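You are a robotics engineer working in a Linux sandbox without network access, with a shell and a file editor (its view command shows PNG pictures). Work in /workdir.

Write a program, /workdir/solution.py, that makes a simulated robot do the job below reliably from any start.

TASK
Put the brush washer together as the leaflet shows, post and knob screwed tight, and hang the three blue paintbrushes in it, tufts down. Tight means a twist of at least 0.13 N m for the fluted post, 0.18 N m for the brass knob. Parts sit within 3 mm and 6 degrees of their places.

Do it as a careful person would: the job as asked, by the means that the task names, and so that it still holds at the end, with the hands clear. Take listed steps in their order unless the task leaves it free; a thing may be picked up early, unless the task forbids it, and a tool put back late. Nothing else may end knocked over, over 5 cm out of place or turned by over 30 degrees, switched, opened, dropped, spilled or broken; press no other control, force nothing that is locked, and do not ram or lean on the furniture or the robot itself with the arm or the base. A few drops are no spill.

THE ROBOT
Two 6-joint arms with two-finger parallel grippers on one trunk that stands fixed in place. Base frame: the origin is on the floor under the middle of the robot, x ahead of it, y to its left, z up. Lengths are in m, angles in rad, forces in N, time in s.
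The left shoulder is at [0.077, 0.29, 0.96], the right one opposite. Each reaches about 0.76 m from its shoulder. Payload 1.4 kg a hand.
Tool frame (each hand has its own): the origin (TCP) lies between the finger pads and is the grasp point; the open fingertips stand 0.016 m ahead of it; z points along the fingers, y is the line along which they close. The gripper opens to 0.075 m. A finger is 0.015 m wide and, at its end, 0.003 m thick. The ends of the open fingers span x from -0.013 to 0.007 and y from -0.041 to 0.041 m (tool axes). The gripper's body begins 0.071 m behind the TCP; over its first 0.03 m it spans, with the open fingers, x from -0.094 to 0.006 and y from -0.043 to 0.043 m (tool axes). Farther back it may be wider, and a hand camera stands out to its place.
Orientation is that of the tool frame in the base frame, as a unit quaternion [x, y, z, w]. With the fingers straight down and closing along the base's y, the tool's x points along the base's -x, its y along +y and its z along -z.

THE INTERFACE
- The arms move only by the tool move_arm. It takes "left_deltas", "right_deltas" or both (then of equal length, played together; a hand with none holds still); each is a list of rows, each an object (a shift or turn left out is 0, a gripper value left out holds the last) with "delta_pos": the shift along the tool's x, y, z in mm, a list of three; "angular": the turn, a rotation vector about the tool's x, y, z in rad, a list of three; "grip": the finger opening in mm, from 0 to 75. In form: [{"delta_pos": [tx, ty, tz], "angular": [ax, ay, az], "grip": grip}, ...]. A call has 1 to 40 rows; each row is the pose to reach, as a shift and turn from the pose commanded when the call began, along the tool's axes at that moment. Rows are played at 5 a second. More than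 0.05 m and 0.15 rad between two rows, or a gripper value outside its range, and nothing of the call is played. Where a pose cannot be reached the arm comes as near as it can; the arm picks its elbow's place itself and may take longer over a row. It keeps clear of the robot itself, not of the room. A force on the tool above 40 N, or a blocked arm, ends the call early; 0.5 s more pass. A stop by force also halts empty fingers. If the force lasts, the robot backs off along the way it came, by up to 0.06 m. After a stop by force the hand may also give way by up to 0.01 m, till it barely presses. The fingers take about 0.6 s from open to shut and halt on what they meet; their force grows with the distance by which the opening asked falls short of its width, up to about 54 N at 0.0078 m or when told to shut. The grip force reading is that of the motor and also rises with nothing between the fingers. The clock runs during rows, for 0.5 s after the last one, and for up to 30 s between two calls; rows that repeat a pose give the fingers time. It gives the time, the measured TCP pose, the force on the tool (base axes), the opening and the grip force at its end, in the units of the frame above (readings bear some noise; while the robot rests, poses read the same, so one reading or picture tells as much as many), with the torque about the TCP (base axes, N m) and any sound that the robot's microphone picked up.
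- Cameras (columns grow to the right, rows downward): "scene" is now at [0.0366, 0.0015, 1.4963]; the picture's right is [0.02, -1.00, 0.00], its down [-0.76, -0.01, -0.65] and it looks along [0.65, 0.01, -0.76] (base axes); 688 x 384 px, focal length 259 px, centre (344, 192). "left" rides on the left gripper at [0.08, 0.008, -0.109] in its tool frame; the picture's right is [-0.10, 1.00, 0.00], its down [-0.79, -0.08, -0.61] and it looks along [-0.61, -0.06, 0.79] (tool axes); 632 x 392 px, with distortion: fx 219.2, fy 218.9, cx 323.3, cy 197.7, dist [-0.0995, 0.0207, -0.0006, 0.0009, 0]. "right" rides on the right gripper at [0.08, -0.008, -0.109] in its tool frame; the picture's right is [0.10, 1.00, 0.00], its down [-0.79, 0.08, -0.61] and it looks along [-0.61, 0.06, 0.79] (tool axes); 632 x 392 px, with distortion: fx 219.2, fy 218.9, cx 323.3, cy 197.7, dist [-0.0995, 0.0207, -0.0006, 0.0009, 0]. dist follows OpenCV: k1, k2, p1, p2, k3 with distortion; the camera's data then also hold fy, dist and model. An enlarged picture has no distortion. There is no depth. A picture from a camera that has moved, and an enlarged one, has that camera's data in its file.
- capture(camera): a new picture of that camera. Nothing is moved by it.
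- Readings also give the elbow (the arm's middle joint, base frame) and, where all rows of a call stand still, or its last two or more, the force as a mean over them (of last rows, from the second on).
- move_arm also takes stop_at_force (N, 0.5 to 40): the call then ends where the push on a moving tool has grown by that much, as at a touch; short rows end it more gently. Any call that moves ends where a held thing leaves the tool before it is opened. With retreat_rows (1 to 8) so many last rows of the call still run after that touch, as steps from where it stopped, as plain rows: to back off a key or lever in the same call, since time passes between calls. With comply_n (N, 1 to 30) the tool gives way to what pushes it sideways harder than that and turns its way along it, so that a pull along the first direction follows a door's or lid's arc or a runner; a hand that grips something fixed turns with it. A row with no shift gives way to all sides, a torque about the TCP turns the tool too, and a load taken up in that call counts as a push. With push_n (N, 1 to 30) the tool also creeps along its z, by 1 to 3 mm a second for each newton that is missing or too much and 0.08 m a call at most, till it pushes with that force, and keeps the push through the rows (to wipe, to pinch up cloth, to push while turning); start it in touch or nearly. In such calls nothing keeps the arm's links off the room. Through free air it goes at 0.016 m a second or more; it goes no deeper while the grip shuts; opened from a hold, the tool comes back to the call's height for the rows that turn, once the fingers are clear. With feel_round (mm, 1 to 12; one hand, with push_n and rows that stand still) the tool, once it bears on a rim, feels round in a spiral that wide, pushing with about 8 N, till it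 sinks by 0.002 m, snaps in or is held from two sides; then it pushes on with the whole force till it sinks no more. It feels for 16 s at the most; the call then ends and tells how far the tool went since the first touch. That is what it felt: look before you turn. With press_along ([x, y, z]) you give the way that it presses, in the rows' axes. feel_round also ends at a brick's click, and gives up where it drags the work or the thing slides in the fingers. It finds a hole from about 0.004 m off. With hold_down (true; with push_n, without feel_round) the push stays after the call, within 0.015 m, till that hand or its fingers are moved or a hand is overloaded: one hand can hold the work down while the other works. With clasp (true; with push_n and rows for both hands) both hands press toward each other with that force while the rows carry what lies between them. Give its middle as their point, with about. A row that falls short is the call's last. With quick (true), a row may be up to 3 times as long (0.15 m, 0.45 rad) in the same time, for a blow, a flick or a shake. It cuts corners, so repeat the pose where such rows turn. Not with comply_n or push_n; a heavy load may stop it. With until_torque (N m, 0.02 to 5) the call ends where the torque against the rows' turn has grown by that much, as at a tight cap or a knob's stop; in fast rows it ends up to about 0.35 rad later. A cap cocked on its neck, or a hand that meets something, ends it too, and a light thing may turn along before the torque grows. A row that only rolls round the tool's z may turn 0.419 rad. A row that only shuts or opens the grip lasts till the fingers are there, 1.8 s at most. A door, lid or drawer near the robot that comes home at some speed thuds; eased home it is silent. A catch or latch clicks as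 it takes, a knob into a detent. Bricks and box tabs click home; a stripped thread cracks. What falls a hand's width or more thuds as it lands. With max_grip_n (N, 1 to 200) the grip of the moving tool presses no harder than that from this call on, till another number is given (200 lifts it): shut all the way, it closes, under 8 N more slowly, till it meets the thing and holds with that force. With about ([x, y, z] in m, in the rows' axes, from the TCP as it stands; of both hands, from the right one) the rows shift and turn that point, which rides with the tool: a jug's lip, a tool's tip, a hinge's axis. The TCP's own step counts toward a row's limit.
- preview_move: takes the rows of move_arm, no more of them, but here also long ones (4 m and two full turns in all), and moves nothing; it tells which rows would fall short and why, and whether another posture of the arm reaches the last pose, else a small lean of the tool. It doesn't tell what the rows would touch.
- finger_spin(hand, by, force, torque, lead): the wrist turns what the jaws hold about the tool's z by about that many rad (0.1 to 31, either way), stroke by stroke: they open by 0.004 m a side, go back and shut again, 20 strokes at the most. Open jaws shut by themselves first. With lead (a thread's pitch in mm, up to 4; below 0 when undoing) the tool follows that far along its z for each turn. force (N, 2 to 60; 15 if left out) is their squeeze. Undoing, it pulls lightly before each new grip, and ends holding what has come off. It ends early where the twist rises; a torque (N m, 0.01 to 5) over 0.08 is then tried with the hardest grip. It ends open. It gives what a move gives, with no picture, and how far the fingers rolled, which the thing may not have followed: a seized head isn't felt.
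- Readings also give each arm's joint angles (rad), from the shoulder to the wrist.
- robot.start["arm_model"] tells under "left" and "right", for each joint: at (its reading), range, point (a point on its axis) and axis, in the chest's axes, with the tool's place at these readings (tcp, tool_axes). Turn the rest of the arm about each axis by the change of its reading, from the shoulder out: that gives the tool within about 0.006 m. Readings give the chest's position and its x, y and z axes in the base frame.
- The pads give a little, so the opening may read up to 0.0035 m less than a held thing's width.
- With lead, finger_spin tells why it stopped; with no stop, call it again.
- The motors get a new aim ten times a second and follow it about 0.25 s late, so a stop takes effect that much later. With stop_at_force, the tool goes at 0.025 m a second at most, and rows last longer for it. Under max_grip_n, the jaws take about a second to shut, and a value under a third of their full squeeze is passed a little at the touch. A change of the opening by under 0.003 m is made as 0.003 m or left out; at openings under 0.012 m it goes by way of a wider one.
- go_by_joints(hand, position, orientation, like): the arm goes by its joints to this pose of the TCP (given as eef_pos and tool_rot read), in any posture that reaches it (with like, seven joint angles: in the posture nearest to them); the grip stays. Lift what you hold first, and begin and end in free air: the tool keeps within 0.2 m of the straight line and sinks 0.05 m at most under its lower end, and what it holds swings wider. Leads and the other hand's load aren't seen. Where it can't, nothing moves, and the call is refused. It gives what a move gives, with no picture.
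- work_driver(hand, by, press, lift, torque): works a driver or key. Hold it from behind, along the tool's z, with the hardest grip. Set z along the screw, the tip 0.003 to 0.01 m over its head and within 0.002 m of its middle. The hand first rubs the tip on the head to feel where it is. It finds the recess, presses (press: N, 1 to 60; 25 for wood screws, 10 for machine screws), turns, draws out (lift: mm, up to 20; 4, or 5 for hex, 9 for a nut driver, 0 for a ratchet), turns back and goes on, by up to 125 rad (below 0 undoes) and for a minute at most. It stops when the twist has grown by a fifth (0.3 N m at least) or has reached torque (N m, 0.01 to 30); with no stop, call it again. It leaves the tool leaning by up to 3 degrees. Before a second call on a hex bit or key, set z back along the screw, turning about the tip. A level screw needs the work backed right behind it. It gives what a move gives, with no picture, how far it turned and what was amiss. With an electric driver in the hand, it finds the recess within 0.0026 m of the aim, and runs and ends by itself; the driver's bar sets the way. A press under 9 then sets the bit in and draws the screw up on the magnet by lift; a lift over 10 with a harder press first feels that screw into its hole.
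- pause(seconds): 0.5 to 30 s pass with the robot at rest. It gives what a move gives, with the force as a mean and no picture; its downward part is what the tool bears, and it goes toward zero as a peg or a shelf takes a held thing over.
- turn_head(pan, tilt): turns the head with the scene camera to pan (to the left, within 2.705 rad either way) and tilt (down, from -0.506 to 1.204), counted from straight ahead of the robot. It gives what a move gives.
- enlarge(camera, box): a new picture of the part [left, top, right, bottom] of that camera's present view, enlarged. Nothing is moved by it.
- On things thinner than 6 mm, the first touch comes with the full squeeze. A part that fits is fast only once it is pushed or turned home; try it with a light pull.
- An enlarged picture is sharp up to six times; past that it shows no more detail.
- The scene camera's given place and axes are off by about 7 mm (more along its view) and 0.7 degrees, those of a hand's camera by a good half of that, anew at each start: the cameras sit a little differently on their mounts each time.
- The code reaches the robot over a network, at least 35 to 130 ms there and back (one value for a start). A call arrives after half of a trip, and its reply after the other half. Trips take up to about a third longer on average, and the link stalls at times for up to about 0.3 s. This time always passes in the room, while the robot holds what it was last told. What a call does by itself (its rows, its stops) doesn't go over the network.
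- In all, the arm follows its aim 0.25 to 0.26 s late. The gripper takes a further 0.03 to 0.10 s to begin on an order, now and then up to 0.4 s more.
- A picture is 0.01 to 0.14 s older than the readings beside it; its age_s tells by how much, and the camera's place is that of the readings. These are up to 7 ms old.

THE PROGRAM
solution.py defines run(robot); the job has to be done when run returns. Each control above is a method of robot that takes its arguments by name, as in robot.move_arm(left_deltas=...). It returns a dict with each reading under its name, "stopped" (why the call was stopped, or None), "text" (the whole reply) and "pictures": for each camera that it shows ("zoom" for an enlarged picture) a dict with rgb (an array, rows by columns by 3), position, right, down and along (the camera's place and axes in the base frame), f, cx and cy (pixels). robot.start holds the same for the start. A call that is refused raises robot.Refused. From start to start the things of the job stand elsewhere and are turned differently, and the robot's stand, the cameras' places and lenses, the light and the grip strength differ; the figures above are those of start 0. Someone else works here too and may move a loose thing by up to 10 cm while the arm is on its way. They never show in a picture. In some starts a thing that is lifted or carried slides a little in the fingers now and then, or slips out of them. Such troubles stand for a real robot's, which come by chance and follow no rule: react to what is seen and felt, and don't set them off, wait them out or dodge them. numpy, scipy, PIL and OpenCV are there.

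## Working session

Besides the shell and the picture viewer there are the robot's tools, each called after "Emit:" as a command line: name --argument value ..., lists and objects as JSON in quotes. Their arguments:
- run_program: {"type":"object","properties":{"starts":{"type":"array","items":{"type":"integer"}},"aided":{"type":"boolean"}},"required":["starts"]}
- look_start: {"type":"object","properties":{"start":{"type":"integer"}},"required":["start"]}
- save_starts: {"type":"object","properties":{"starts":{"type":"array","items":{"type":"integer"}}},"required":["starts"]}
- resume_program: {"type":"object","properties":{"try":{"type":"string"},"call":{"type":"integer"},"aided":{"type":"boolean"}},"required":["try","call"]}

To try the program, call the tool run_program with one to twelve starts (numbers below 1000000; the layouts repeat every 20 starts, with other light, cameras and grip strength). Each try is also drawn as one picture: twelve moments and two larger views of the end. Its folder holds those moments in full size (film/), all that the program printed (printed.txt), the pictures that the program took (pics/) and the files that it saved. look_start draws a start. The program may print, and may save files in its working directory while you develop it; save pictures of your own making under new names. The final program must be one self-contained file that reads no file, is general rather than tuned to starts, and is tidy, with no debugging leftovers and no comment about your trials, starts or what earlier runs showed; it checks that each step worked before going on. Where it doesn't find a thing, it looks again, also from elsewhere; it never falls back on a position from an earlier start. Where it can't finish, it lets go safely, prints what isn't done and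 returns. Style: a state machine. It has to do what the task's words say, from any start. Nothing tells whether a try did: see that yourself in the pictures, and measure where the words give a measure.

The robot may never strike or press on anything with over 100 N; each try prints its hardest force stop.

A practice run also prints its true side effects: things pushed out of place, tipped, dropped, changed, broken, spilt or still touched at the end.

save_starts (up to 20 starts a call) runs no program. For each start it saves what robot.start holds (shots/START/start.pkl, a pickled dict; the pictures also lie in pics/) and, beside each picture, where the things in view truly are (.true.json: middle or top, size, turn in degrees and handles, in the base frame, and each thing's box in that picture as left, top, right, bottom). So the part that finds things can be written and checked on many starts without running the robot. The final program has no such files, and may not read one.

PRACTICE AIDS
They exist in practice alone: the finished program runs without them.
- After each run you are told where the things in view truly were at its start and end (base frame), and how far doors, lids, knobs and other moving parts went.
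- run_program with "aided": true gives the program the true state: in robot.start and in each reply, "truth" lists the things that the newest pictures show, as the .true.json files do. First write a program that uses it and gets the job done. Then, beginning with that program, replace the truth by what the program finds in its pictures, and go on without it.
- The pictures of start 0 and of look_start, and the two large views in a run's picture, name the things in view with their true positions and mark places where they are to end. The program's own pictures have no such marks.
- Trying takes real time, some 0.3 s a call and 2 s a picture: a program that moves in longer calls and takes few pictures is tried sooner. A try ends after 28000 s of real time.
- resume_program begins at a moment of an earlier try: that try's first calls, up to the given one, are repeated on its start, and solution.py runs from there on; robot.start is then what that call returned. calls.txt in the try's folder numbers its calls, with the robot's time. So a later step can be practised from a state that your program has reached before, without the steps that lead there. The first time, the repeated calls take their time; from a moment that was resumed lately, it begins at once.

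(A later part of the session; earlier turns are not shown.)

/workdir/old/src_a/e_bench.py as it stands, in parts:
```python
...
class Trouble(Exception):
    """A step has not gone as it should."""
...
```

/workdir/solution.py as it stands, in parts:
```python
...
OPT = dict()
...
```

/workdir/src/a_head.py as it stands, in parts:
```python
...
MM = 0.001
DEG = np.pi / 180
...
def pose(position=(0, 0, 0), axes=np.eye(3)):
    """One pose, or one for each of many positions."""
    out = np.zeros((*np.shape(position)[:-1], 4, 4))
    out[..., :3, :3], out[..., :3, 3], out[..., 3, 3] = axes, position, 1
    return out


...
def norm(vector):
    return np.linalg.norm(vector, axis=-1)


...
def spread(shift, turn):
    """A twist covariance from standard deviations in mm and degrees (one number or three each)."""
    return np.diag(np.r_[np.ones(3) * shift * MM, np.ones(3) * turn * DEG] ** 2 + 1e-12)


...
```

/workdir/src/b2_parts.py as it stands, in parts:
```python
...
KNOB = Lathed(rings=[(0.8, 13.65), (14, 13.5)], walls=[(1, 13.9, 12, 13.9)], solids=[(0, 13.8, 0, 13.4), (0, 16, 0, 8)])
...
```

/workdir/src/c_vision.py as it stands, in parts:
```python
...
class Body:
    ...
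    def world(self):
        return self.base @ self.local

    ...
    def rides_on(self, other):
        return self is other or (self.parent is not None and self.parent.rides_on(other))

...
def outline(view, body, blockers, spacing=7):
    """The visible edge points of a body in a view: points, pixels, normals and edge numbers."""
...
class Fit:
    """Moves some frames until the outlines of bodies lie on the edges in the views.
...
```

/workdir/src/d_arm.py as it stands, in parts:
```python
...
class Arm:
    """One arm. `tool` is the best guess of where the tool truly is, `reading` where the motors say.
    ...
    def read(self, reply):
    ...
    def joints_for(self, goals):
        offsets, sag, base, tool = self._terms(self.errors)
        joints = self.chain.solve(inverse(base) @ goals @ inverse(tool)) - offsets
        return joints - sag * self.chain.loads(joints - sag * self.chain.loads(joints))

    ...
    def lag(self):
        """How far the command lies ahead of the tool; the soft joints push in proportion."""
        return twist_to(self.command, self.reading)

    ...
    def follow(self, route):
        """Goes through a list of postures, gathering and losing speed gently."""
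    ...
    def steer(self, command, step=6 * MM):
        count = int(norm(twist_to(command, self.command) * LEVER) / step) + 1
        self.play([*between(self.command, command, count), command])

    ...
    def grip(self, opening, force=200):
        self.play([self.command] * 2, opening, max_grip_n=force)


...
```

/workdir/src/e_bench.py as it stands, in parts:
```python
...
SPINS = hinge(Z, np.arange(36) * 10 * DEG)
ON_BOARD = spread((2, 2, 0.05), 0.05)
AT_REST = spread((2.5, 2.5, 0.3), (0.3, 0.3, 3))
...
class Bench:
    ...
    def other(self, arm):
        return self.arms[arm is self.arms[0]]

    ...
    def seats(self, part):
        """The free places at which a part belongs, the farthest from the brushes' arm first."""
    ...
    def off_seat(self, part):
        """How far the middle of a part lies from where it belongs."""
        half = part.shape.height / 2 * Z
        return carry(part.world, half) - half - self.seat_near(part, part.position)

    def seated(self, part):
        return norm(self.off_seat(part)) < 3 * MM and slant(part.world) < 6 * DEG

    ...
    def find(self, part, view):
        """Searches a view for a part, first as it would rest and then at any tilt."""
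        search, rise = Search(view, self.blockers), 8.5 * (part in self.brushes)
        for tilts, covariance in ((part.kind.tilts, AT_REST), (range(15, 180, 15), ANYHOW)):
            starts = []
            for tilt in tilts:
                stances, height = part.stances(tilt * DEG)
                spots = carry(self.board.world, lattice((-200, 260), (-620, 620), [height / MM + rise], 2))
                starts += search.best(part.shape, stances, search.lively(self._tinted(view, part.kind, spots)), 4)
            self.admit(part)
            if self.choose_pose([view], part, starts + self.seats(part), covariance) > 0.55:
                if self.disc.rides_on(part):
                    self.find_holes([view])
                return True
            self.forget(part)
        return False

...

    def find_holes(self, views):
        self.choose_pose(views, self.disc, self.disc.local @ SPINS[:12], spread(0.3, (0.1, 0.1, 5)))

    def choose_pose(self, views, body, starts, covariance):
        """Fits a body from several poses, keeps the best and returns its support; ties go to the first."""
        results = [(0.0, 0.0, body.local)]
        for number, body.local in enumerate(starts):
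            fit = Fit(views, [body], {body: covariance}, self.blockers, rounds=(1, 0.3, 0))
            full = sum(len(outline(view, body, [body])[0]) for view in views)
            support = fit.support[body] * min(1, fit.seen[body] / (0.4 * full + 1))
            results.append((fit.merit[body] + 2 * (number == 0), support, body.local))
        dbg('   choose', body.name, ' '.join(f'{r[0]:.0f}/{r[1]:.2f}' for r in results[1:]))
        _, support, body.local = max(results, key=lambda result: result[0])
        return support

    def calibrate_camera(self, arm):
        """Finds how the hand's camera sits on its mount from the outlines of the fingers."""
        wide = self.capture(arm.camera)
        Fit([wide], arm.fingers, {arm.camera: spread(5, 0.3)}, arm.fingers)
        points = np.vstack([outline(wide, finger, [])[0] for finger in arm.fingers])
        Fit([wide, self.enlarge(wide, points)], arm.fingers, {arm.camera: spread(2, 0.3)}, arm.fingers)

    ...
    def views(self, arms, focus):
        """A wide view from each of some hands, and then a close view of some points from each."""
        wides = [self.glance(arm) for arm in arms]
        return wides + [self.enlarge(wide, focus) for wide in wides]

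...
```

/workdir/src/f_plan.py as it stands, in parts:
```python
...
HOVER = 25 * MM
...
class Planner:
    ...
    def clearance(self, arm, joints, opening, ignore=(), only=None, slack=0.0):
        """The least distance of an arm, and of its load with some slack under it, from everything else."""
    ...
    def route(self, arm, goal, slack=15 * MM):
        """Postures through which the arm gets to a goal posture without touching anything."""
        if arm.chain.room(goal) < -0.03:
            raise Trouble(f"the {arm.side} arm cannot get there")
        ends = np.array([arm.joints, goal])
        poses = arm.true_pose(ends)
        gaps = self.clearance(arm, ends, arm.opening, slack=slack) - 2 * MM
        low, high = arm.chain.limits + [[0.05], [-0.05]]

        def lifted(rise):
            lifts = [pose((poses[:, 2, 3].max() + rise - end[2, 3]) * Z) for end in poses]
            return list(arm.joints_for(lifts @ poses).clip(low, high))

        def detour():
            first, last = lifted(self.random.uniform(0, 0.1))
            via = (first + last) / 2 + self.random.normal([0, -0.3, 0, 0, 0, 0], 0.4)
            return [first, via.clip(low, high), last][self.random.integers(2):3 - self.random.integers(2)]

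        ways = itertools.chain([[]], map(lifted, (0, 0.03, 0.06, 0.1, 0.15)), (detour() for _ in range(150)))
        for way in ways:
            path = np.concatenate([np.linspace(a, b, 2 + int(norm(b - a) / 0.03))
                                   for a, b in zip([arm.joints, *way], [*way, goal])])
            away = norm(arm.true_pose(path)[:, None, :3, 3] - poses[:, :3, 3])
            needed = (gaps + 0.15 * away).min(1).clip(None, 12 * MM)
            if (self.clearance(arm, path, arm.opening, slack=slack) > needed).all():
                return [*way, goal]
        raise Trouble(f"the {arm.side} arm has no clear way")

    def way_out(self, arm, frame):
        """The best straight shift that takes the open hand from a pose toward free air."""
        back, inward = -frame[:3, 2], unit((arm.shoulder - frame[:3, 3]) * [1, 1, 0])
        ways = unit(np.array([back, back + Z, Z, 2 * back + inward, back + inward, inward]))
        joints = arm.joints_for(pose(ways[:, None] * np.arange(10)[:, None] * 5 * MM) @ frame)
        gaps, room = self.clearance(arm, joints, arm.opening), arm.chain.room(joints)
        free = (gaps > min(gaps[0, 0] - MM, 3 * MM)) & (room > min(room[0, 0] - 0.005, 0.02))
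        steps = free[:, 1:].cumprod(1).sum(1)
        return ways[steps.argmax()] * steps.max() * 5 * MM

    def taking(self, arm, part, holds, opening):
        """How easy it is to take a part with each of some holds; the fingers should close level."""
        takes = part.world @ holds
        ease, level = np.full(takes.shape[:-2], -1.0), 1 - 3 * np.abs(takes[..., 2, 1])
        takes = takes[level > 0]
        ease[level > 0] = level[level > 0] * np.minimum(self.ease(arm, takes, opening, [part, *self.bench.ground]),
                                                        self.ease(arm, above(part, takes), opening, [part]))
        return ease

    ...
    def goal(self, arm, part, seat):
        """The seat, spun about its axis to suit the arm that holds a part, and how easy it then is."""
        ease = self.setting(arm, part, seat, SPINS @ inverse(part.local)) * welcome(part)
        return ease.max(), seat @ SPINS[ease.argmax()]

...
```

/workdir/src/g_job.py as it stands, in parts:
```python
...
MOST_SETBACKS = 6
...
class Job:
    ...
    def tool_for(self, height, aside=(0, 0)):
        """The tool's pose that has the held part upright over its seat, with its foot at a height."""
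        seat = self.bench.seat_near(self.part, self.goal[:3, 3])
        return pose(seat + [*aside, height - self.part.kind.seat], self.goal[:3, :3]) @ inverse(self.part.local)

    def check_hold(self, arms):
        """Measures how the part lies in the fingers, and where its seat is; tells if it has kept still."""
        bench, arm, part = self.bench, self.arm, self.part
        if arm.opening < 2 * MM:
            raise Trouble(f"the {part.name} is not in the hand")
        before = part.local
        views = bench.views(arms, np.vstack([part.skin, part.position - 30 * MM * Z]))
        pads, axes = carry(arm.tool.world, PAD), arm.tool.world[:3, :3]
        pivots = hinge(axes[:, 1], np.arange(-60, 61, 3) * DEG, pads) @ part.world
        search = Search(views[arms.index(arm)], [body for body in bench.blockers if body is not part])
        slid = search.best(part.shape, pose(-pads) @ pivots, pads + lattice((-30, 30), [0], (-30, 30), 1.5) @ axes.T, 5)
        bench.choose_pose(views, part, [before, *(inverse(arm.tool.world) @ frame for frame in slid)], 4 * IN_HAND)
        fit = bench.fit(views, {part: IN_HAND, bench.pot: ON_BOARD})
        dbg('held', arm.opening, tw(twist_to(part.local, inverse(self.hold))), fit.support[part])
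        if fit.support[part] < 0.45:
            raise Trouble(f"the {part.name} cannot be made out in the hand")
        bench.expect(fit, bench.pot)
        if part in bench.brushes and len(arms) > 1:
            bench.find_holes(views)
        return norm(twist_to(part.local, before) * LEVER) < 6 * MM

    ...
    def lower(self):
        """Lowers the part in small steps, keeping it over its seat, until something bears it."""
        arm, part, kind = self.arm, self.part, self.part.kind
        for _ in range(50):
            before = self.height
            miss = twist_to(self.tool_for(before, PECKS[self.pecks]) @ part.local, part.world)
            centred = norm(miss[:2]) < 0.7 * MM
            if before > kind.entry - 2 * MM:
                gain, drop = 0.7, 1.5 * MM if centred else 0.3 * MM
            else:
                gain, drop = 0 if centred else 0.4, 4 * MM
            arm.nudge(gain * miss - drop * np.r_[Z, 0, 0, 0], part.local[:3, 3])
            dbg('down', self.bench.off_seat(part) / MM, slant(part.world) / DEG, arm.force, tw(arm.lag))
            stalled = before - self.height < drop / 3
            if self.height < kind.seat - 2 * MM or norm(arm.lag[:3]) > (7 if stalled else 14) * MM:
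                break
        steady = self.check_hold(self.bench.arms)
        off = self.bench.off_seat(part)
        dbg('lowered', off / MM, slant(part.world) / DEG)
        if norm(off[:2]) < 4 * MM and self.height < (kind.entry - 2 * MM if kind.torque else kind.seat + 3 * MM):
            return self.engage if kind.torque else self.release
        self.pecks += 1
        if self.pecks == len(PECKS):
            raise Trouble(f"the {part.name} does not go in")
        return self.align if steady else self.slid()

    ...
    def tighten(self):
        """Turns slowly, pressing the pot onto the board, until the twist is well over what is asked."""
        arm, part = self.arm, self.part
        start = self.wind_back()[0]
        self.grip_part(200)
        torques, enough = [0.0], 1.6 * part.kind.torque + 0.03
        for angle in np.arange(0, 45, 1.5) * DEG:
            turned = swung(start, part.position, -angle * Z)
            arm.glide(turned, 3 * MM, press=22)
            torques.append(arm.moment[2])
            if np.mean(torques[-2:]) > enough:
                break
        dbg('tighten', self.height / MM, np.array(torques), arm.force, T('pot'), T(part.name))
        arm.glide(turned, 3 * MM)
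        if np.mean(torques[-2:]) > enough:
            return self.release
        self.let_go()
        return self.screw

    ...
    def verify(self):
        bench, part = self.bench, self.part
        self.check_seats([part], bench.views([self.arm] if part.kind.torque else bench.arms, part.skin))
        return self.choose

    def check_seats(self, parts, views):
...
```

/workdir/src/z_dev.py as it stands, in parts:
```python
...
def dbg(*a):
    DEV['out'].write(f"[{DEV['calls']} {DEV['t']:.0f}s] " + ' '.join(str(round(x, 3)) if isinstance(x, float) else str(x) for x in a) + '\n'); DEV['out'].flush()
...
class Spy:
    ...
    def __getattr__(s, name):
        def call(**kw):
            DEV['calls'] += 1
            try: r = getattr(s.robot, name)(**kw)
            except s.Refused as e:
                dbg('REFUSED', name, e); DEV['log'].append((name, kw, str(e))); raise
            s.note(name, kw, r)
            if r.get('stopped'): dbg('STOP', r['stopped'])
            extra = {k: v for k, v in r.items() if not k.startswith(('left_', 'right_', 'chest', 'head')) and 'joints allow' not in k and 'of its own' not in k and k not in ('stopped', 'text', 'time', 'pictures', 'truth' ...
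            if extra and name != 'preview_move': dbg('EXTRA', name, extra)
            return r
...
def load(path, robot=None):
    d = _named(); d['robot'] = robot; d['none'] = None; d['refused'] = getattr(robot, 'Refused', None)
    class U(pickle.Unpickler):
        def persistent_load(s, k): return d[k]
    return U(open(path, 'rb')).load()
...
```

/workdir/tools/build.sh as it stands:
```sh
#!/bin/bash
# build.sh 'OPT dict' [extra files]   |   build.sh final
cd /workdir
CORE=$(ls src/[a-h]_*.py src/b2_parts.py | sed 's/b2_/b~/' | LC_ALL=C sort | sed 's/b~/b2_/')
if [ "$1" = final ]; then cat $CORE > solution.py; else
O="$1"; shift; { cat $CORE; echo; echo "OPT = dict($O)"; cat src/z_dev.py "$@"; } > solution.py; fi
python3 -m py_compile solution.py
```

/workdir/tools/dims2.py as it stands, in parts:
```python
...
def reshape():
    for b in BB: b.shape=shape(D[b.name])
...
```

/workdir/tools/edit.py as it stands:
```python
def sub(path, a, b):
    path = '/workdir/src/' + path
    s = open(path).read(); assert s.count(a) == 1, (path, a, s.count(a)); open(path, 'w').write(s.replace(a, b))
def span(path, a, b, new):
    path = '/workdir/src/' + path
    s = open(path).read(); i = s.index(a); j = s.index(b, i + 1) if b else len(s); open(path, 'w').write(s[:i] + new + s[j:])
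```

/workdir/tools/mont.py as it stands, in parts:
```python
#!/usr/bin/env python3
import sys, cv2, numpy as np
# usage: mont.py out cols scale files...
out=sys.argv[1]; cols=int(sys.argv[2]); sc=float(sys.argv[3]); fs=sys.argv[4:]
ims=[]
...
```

```bash
cd /workdir && python3 - <<'E'
exec(open('/workdir/tools/edit.py').read())
sub('e_bench.py','ON_BOARD = spread((2, 2, 0.05), 0.05)','ON_BOARD = spread((2, 2, 0.05), (0.05, 0.05, 3))')
span('e_bench.py','    def find_holes','    def calibrate_camera','''    def find_holes(self, views):
        """Finds how the disc is turned; once it is mounted, the whole stack turns with it."""
        body = self.disc.parent or self.disc
        self.choose_pose(views, body, body.local @ SPINS, spread((0.3, 0.3, 0.05), (0.05, 0.05, 4)))

    def choose_pose(self, views, body, starts, covariance):
        """Fits a body from several poses and keeps the best, or the first of equals; tells if it is good."""
        riders = [other for other in self.known if other.rides_on(body)]
        results = [(0.0, False, body.local)]
        for number, body.local in enumerate(starts):
            fit = Fit(views, riders, {body: covariance}, self.blockers, rounds=(1, 0.3, 0))
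            whole = sum(len(outline(view, body, [body])[0]) for view in views)
            good = fit.support[body] > 0.55 and fit.merit[body] > 0.1 * whole + 3
            results.append((sum(fit.merit.values()) + 2 * (number == 0), good, body.local, fit.support[body], whole))
        dbg('   choose', body.name, ' '.join(f'{r[0]:.0f}/{r[3]:.2f}/{r[4]}' for r in results[1:]))
        _, good, body.local = max(results, key=lambda result: result[0])[:3]
        return good

''')
sub('e_bench.py','self.seats(part), covariance) > 0.55:','self.seats(part), covariance):')
sub('e_bench.py','''        return norm(self.off_seat(part)) < 3 * MM and''','''        return norm(self.off_seat(part) * [0.6, 0.6, 1]) < 3 * MM and''')
sub('f_plan.py','needed = (gaps + 0.15 * away).min(1).clip(None, 12 * MM)','needed = (gaps + 0.2 * (away - 25 * MM).clip(0)).min(1).clip(None, 12 * MM)')
span('f_plan.py','        joints = arm.joints_for(pose(ways','    def taking','''        shifts = ways[:, None] * np.arange(16)[:, None] * 5 * MM
        joints = arm.joints_for(pose(shifts) @ frame)
        gaps, room = self.clearance(arm, joints, arm.opening), arm.chain.room(joints)
        free = (gaps > min(gaps[0, 0] - MM, 3 * MM)) & (room > min(room[0, 0] - 0.005, 0.02))
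        gain = gaps.clip(None, HOVER) - gaps[0, 0] - 0.02 * norm(shifts) - np.arange(6)[:, None] * 2 * MM
        return shifts.reshape(-1, 3)[(gain * free.cumprod(1)).argmax()]

''')
sub('g_job.py','''        if part in bench.brushes and len(arms) > 1:
            bench.find_holes(views)
''','')
sub('g_job.py','''        for _ in range(50):
            before = self.height
''','''        unhindered = arm.lag[2]
        for _ in range(70):
            before = self.height
''')
span('g_job.py','            stalled = before','        steady = ','''            if self.height > kind.entry + 3 * MM:
                unhindered = arm.lag[2]
            borne = unhindered - arm.lag[2] > (5 if before - self.height < drop / 3 else 10) * MM
            if borne or self.height < kind.seat - 2 * MM or norm(arm.lag[:3]) > 18 * MM:
                break
''')
sub('g_job.py','''        torques, enough = [0.0], 1.6 * part.kind.torque + 0.03
        for angle in np.arange(0, 45, 1.5) * DEG:''','''        torques, enough = [0.0, 0.0], 1.6 * part.kind.torque + 0.04
        for angle in np.arange(0, min(60, 10 * len(self.sweep) - 10), 1.5) * DEG:''')
sub('g_job.py','press=22)','press=25)')
s=open('/workdir/src/g_job.py').read().replace('torques[-2:]','torques[-3:]'); open('/workdir/src/g_job.py','w').write(s)
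sub('g_job.py','''        self.check_seats([part], bench.views([self.arm] if part.kind.torque else bench.arms, part.skin))
''','''        views = bench.views([self.arm] if part.kind.torque else bench.arms, part.skin)
        if part.shape is KNOB:
            bench.find_holes(views)
        self.check_seats([part], views)
''')
sub('z_dev.py',"and 'joints allow' not in k","and 'joints allow' not in k and 'stopped in' not in k")
E
cat > src/x5.py <<'E'
# dev only: let each named part fall once, part way along its carry
_drops = list(OPT['drops']); _follow = Arm.follow; _bring = Job.bring; _rng = np.random.default_rng()
def _b(job):
    if job.part.name in _drops and job.bench.load(job.arm):
        _drops.remove(job.part.name); arm = job.arm
        job.goal = job.planner.goal(arm, job.part, job.bench.seats(job.part)[0])[1]
        route = job.planner.route(arm, arm.joints_for(job.tool_for(job.part.kind.entry + HOVER)))
        path = np.concatenate([np.linspace(a, b, 2 + int(norm(b - a) / 0.1)) for a, b in zip([arm.joints, *route], route)])
        share = _rng.uniform(0.1, 0.7); arm.follow(list(path[1:2 + int(share * len(path))]))
        dbg('DROP', share, job.part.position / MM, job.part.world[:3, 2]); arm.grip(0.045); arm.steer(arm.command); arm.grip(0)
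        raise Trouble('test drop')
    return _bring(job)
_b.__name__ = 'bring'; Job.bring = _b; MOST_SETBACKS = 16
E
tools/build.sh "drops=['sieve','post','disc','knob','brush','brush']" src/x5.py
```

```text
(no output)
```

Emit:
run_program --starts '[15,8,14,9]' --aided true

```text
start 15: the program ran to its end; ended at 1873 s after 1059 calls; force stops 0; side effects: none; picture: runs/018_start15/film.png
truly, at the start (base frame, m): washer sieve middle [0.477, 0.071, 0.753], turned -88.0 degrees; brush holder disc middle [0.603, 0.081, 0.752], turned -152.0 degrees; blue paintbrush middle [0.51, -0.265, 0.758], turned -90.0 degrees; blue paintbrush middle [0.51, -0.34, 0.758], turned -90.0 degrees; blue paintbrush middle [0.51, -0.415, 0.758], turned -90.0 degrees; fluted post middle [0.44, 0.215, 0.787], turned -90.0 degrees; brass knob middle [0.555, 0.175, 0.75], turned 60.0 degrees
truly, at the end (base frame, m): washer sieve middle [0.509, -0.102, 0.771], turned -115.0 degrees; brush holder disc middle [0.508, -0.103, 0.853], turned 152.0 degrees; blue paintbrush middle [0.523, -0.073, 0.868], turned -177.0 degrees; blue paintbrush middle [0.586, -0.107, 0.75], turned -40.0 degrees; blue paintbrush middle [0.527, -0.13, 0.868], turned -30.0 degrees; fluted post middle [0.508, -0.103, 0.828], turned 139.0 degrees; brass knob middle [0.508, -0.103, 0.872], turned 23.0 degrees
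Setback: test drop
Setback: the sieve is not where it was
Setback: test drop
Setback: test drop
Setback: the pot is not where it was
Setback: test drop
Setback: test drop
Setback: test drop
Setback: the brush is not where it was
Setback: the brush cannot be taken as it lies
Setback: the brush cannot be taken as it lies
Setback: the brush cannot be taken as it lies
Setback: the brush cannot be taken as it lies
Setback: the brush cannot be taken as it lies
Setback: the brush cannot be taken as it lies
Not done: brush

start 8: the program ran to its end; ended at 1638 s after 933 calls; force stops 0; side effects: washer holder was dropped, not set down; washer knob was dropped, not set down; picture: runs/018_start8/film.png
truly, at the start (base frame, m): washer sieve middle [0.248, 0.112, 0.753], turned 95.0 degrees; brush holder disc middle [0.458, 0.077, 0.752], turned -22.0 degrees; blue paintbrush middle [0.359, -0.265, 0.758], turned -90.0 degrees; blue paintbrush middle [0.359, -0.34, 0.758], turned -90.0 degrees; blue paintbrush middle [0.359, -0.415, 0.758], turned -90.0 degrees; fluted post middle [0.29, 0.215, 0.787], turned -90.0 degrees; brass knob middle [0.47, 0.284, 0.75], turned -34.0 degrees; washer pot middle [0.37, -0.095, 0.767], turned -90.0 degrees; brush washer board middle [0.34, -0.095, 0.744], turned -90.0 degrees; brush washer leaflet middle [0.649, -0.136, 0.863], turned -92.0 degrees
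truly, at the end (base frame, m): washer sieve middle [0.371, -0.095, 0.771], turned 84.0 degrees; brush holder disc middle [0.371, -0.095, 0.853], turned 167.0 degrees; blue paintbrush middle [0.339, -0.104, 0.868], turned -11.0 degrees; blue paintbrush middle [0.397, -0.118, 0.868], turned -61.0 degrees; blue paintbrush middle [0.379, -0.063, 0.868], turned -11.0 degrees; fluted post middle [0.371, -0.095, 0.828], turned -74.0 degrees; brass knob middle [0.371, -0.095, 0.872], turned -79.0 degrees; washer pot middle [0.371, -0.095, 0.767], turned -92.0 degrees; brush washer board middle [0.34, -0.095, 0.744], turned -90.0 degrees
Setback: test drop
Setback: test drop
Setback: test drop
Setback: the right arm was stopped: stopped in row 11 (right hand): the held thing left the tool; the commanded pose is now the measured one
Setback: test drop
Setback: test drop
Setback: the right arm cannot get there
The brush washer is put together and the brushes hang in it.

start 14: the program ran to its end; ended at 1650 s after 1039 calls; force stops 0; side effects: washer knob was dropped, not set down; washer holder was dropped, not set down; picture: runs/018_start14/film.png
truly, at the start (base frame, m): washer sieve middle [0.391, 0.191, 0.753], turned -64.0 degrees; brush holder disc middle [0.631, 0.164, 0.752], turned 5.0 degrees; blue paintbrush middle [0.509, -0.165, 0.758], turned -90.0 degrees; blue paintbrush middle [0.509, -0.24, 0.758], turned -90.0 degrees; blue paintbrush middle [0.509, -0.315, 0.758], turned -90.0 degrees; fluted post middle [0.44, 0.315, 0.787], turned -90.0 degrees; brass knob middle [0.616, 0.391, 0.75], turned -41.0 degrees
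truly, at the end (base frame, m): washer sieve middle [0.52, 0.004, 0.771], turned -74.0 degrees; brush holder disc middle [0.521, 0.004, 0.853], turned -71.0 degrees; blue paintbrush middle [0.51, -0.165, 0.758], turned -90.0 degrees; blue paintbrush middle [0.639, -0.077, 0.75], turned 152.0 degrees; blue paintbrush middle [0.51, -0.315, 0.758], turned -90.0 degrees; fluted post middle [0.52, 0.004, 0.828], turned -61.0 degrees; brass knob middle [0.52, 0.004, 0.872], turned -38.0 degrees
Setback: test drop
Setback: test drop
Setback: test drop
Setback: test drop
Setback: test drop
Setback: the brush cannot be taken as it lies
Setback: the brush cannot be taken as it lies
Setback: the brush cannot be taken as it lies
Setback: the brush cannot be taken as it lies
Setback: the brush cannot be taken as it lies
Setback: the brush cannot be taken as it lies
Setback: the brush cannot be taken as it lies
Setback: the brush cannot be taken as it lies
Setback: the brush cannot be taken as it lies
Setback: the brush cannot be taken as it lies
Setback: the brush cannot be taken as it lies
Not done: brush, brush, brush

start 9: the program ran to its end; ended at 575 s after 275 calls; force stops 0; side effects: none; picture: runs/018_start9/film.png
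truly, at the start (base frame, m): washer sieve middle [0.341, 0.172, 0.753], turned 99.0 degrees; brush holder disc middle [0.515, 0.305, 0.752], turned -90.0 degrees; blue paintbrush middle [0.459, -0.065, 0.758], turned -90.0 degrees; blue paintbrush middle [0.459, -0.14, 0.758], turned -90.0 degrees; blue paintbrush middle [0.459, -0.215, 0.758], turned -90.0 degrees; fluted post middle [0.39, 0.415, 0.787], turned -90.0 degrees; brass knob middle [0.307, 0.395, 0.75], turned 126.0 degrees; washer pot middle [0.47, 0.105, 0.767], turned -90.0 degrees; brush washer board middle [0.44, 0.105, 0.744], turned -90.0 degrees
truly, at the end (base frame, m): washer sieve middle [0.432, 0.127, 0.801], turned 95.0 degrees; brush holder disc middle [0.515, 0.305, 0.752], turned -90.0 degrees; blue paintbrush middle [0.459, -0.065, 0.758], turned -90.0 degrees; blue paintbrush middle [0.459, -0.14, 0.758], turned -90.0 degrees; blue paintbrush middle [0.459, -0.215, 0.758], turned -90.0 degrees; fluted post middle [0.39, 0.415, 0.787], turned -90.0 degrees; brass knob middle [0.307, 0.395, 0.75], turned 126.0 degrees
Setback: test drop
Setback: the sieve is not where it was
Setback: the sieve is not where it was
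Setback: the sieve is not where it was
Setback: the sieve is not where it was
Setback: the sieve is not where it was
Setback: the sieve is not where it was
Setback: the sieve is not where it was
Setback: the sieve is not where it was
Setback: the sieve is not where it was
Setback: the sieve is not where it was
Setback: the sieve is not where it was
Setback: the sieve is not where it was
Setback: the sieve is not where it was
Setback: the sieve is not where it was
Setback: the sieve is not where it was
Not done: sieve, post, disc, knob, brush, brush, brush
```

```bash
cd /workdir; for s in 15 8 14 9; do echo == $s; grep -h 'DROP\|FOUND\|PINNED\|TROUBLE\|\] plan\|STOP.*left the' runs/018_start$s/dbg.txt | grep -v 'test drop' | sed 's/  */ /g; s/ \[\]//; s/^\(.*FOUND.*\)\[(.*/\1/' | cut -c1-170 | awk '/cannot be taken/{n++} /sieve is not/{n++} n<3' ; done; python3 tools/mont.py v/a.png 2 1 $(for s in 15 14 9; do ls runs/018_start$s/film/*.png | tail -1; done)
```

```text
== 15
[29 60s] plan sieve right 0.999 lean 20.0
[47 86s] DROP 0.444 [500.95 9.52 814.74] [0.02 0.02 1. ]
[62 102s] FOUND sieve [499.43 12.52 742.24] [-0. 0. 1.] 
[65 109s] PINNED [499.29 12.56 753.82] [0. 0. 1.] [(0.499, 0.013, 0.753, -93.0, 0)]
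[66 116s] plan sieve right 0.99 lean 20.0
[70 124s] TROUBLE approach the sieve is not where it was
[82 135s] FOUND sieve [439.63 44.54 742.2 ] [-0. -0. 1.] 
[85 142s] PINNED [439.64 44.56 753.5 ] [-0. 0. 1.] [(0.439, 0.045, 0.753, -94.0, 0)]
[86 148s] plan sieve right 0.993 lean 20.0
[142 226s] plan post right 0.883 lean 40.0
[160 256s] DROP 0.466 [511.22 79.01 811.14] [0.11 0.11 0.99]
[175 270s] FOUND post [501.33 83.82 751.79] [-0.94 0.33 -0. ] 
[179 281s] PINNED [458.39 98.46 752.12] [-0.95 0.32 -0. ] [(0.457, 0.099, 0.752, -109.0, 90)]
[180 288s] plan post right 0.336 lean 55.0
[356 684s] plan disc left 0.89 lean 40.0
[370 706s] DROP 0.552 [563.33 -8.27 925.75] [ 0.03 -0.02 1. ]
[385 721s] FOUND pot [516.33 -96.73 742.19] [0. 0.01 1. ]
[385 721s] FOUND disc [568.08 -4.58 742.18] [ 0. -0. 1.] 
[388 730s] PINNED [567.97 -4.55 752.94] [ 0. -0. 1.] [(0.567, -0.004, 0.752, -169.0, 0)]
[389 738s] plan disc right 0.954 lean 25.0
[407 766s] TROUBLE bring the pot is not where it was
[418 782s] FOUND pot [ 508.8 -102.66 742.19] [0. 0.01 1. ]
[459 841s] plan knob left 0.857 lean 45.0
[471 859s] DROP 0.153 [550.24 175.26 840.07] [ 0.04 -0.01 1. ]
[486 872s] FOUND knob [552.98 176.67 742.18] [0. 0. 1.] 
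[489 879s] PINNED [553.15 176.79 749.8 ] [0. 0.01 1. ] [(0.552, 0.177, 0.75, 58.0, 0)]
[490 885s] plan knob left 0.842 lean 45.0
[725 1392s] plan brush right 0.351 lean 85.0
[739 1414s] DROP 0.589 [ 577.52 -201.14 848.73] [0.59 0.09 0.8 ]
[754 1426s] FOUND pot [ 508.66 -103.85 742.23] [0. 0. 1.]
[754 1426s] FOUND brush [ 424.05 -264.66 758.52] [ 1. -0. 0.] 
[757 1438s] PINNED [ 510.15 -265.04 758.5 ] [ 1. -0. 0.] [(0.509, -0.264, 0.758, -90.0, 90), (0.586, -0.107, 0.75, -40.0, 90), (0.509, -0.414, 0.758, -90.0, 90)]
[758 1445s] plan brush right 0.337 lean 85.0
[773 1467s] DROP 0.343 [ 519.46 -221.78 840.54] [0.87 0.15 0.47]
[788 1482s] FOUND brush [ 507.77 -221.4 758.47] [ 0.99 0.15 -0. ] 
[791 1490s] PINNED [ 598.41 -210.53 750.54] [ 0.99 0.16 -0. ] [(0.598, -0.21, 0.75, -81.0, 90), (0.586, -0.107, 0.75, -40.0, 90), (0.509, -0.414, 0.758, -90.0, 90)]
[791 1490s] FOUND brush [ 507.75 -221.4 758.51] [ 0.99 0.15 -0. ] 
[793 1490s] PINNED [ 598.63 -210.54 750.55] [ 0.99 0.16 -0. ] [(0.598, -0.21, 0.75, -81.0, 90), (0.586, -0.107, 0.75, -40.0, 90), (0.509, -0.414, 0.758, -90.0, 90)]
[794 1500s] plan brush right 0.004 lean 105.0
[829 1554s] FOUND brush [356.73 -15.14 758.47] [ 0.86 0.5 -0. ] 
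[832 1563s] PINNED [434.5 27.95 751.86] [0.86 0.5 0. ] [(0.434, 0.029, 0.75, -60.0, 90), (0.586, -0.107, 0.75, -40.0, 90), (0.509, -0.414, 0.758, -90.0, 90)]
[833 1570s] plan brush left 0.309 lean 85.0
[901 1670s] plan brush right 0.508 lean 85.0
[968 1772s] plan brush left 0.566 lean 90.0
[972 1779s] TROUBLE approach the brush is not where it was
[985 1791s] FOUND pot [ 509.06 -103.79 742.19] [0. 0. 1.]
[985 1791s] FOUND brush [ 717. -300.19 758.51] [-0.09 1. 0. ] 
[988 1804s] PINNED [ 718.82 -220.25 748.01] [-0.15 0.98 0.1 ] [(0.523, -0.073, 0.868, -177.0, 0), (0.586, -0.107, 0.75, -40.0, 90), (0.527, -0.13, 0.868, -30.0, 0)]
[989 1811s] plan brush left -0.1 lean -110.0
[989 1811s] TROUBLE plan the brush cannot be taken as it lies
[1003 1823s] plan brush left -0.1 lean -110.0
== 8
[29 60s] plan sieve right 0.993 lean 20.0
[42 81s] DROP 0.627 [350.58 -40.63 816.95] [0.01 0.01 1. ]
[57 94s] FOUND sieve [336.29 -13.3 769.54] [-0.2 0.52 0.83] 
[60 116s] PINNED [335.03 -7.5 776.99] [-0.2 0.51 0.83] [(0.335, -0.007, 0.778, 61.0, 34)]
[61 122s] plan sieve left 0.989 lean 20.0
[116 196s] plan post left 0.984 lean 20.0
[131 218s] DROP 0.2 [331.29 162.66 784.03] [ 0.07 -0.05 1. ]
[168 263s] plan post left 0.987 lean 20.0
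[323 606s] plan disc left 0.995 lean 20.0
[336 626s] DROP 0.641 [405.24 -48.2 928.35] [ 0.01 -0.01 1. ]
[351 641s] FOUND disc [432.45 -11.83 741.16] [ 0. -0. 1.] 
[354 649s] PINNED [432.48 -11.85 751.63] [ 0.01 -0. 1. ] [(0.432, -0.011, 0.752, -36.0, 0)]
[355 655s] plan disc right 0.983 lean 20.0
[369 677s] STOP stopped in row 11 (right hand): the held thing left the tool; the commanded pose is now the measured one
[369 677s] TROUBLE bring the right arm was stopped: stopped in row 11 (right hand): the held thing left the tool; the commanded pose is now the measured one
[381 685s] FOUND disc [430.94 -22.96 764.2 ] [0.3 0.43 0.85] 
[384 710s] PINNED [433.45 -18.48 774.15] [0.3 0.43 0.85] [(0.434, -0.018, 0.775, -61.0, 32)]
[385 717s] plan disc left 0.957 lean 20.0
[439 794s] plan knob left 0.988 lean 20.0
[457 817s] DROP 0.342 [477.19 230.81 899.8 ] [0.03 0. 1. ]
[472 828s] FOUND knob [476.89 231.11 741.2 ] [0. 0. 1.] 
[475 835s] PINNED [477.09 231.19 749.02] [-0. 0. 1.] [(0.477, 0.231, 0.75, -37.0, 0)]
[476 840s] plan knob left 0.988 lean 20.0
[654 1254s] plan brush right 0.717 lean 70.0
[669 1275s] DROP 0.204 [ 411.27 -452.89 934.96] [0.87 0.03 0.5 ]
[684 1285s] FOUND pot [370.58 -95.27 741.2 ] [ 0. -0.01 1. ] 
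[684 1285s] FOUND brush [ 405.69 -469.76 757.45] [ 1. -0.01 -0.01] 
[687 1296s] PINNED [ 495.32 -475.41 750.07] [ 1. -0.02 -0.01] [(0.36, -0.264, 0.758, -90.0, 90), (0.36, -0.339, 0.758, -90.0, 90), (0.496, -0.475, 0.75, 89.0, 91)]
[688 1302s] plan brush right 0.008 lean 110.0
[730 1354s] plan brush left 0.642 lean 85.0
[800 1457s] plan brush right 0.732 lean 70.0
[863 1544s] plan brush right 0.721 lean 70.0
== 14
[29 58s] plan sieve left 0.972 lean 25.0
[43 76s] DROP 0.29 [423.95 159.02 824.6 ] [ 0.02 -0.01 1. ]
[58 88s] FOUND sieve [425.12 159. 742.33] [0. 0. 1.] 
[61 96s] PINNED [425.21 159.05 753.55] [-0. 0. 1.] [(0.425, 0.159, 0.753, -65.0, 0)]
[62 104s] plan sieve left 0.97 lean 25.0
[115 172s] plan post left 0.961 lean 25.0
[128 190s] DROP 0.205 [444.61 303.15 819.21] [ 0.07 -0. 1. ]
[143 201s] FOUND post [443.31 304.57 742.35] [-0. 0. 1.] 
[146 210s] PINNED [443.22 304.87 787.55] [-0.01 0.01 1. ] [(0.443, 0.305, 0.787, -90.0, 0)]
[147 215s] plan post left 0.953 lean 25.0
[353 626s] plan disc left 0.938 lean 30.0
[367 648s] DROP 0.691 [531.09 44.05 904.19] [ 0.09 -0.05 0.99]
[382 662s] FOUND disc [560.12 118.29 742.34] [-0. -0. 1.] 
[385 669s] PINNED [560.17 118.35 752.64] [-0. 0. 1.] [(0.559, 0.118, 0.752, -51.0, 0)]
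[386 676s] plan disc left 0.943 lean 30.0
[480 786s] plan knob left 0.935 lean 30.0
[498 811s] DROP 0.567 [595.5 186.81 886.51] [0.07 0. 1. ]
[513 825s] FOUND knob [596.08 187.85 742.33] [0. 0. 1.] 
[516 832s] PINNED [596.41 187.92 750.14] [-0.01 0. 1. ] [(0.595, 0.188, 0.75, -39.0, 0)]
[517 838s] plan knob left 0.935 lean 30.0
[878 1503s] plan brush right 0.621 lean 90.0
[891 1524s] DROP 0.518 [ 573.17 -110.7 839.23] [0.63 0.26 0.74]
[906 1537s] FOUND brush [ 592.92 -152.1 758.61] [ 0.47 0.88 -0. ] 
[909 1546s] PINNED [639.31 -77.6 751.56] [0.47 0.88 0. ] [(0.51, -0.165, 0.758, -90.0, 90), (0.639, -0.077, 0.75, 152.0, 90), (0.51, -0.315, 0.758, -90.0, 90)]
[910 1552s] plan brush left -0.101 lean -110.0
[910 1552s] TROUBLE plan the brush cannot be taken as it lies
[922 1560s] plan brush left -0.101 lean -110.0
[922 1560s] TROUBLE plan the brush cannot be taken as it lies
[934 1568s] plan brush left -0.101 lean -110.0
== 9
[29 62s] plan sieve left 0.997 lean 20.0
[42 80s] DROP 0.59 [432.72 126.1 822.05] [ 0.01 -0.01 1. ]
[57 93s] FOUND sieve [434.8 126.79 786.95] [-0.8 -0.32 0.51] 
[60 114s] TROUBLE search the sieve is not where it was
[72 124s] FOUND sieve [434.81 126.77 786.93] [-0.8 -0.32 0.5 ] 
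[75 144s] TROUBLE search the sieve is not where it was
[87 155s] FOUND sieve [435.02 126.93 786.57] [-0.8 -0.33 0.51] 
```

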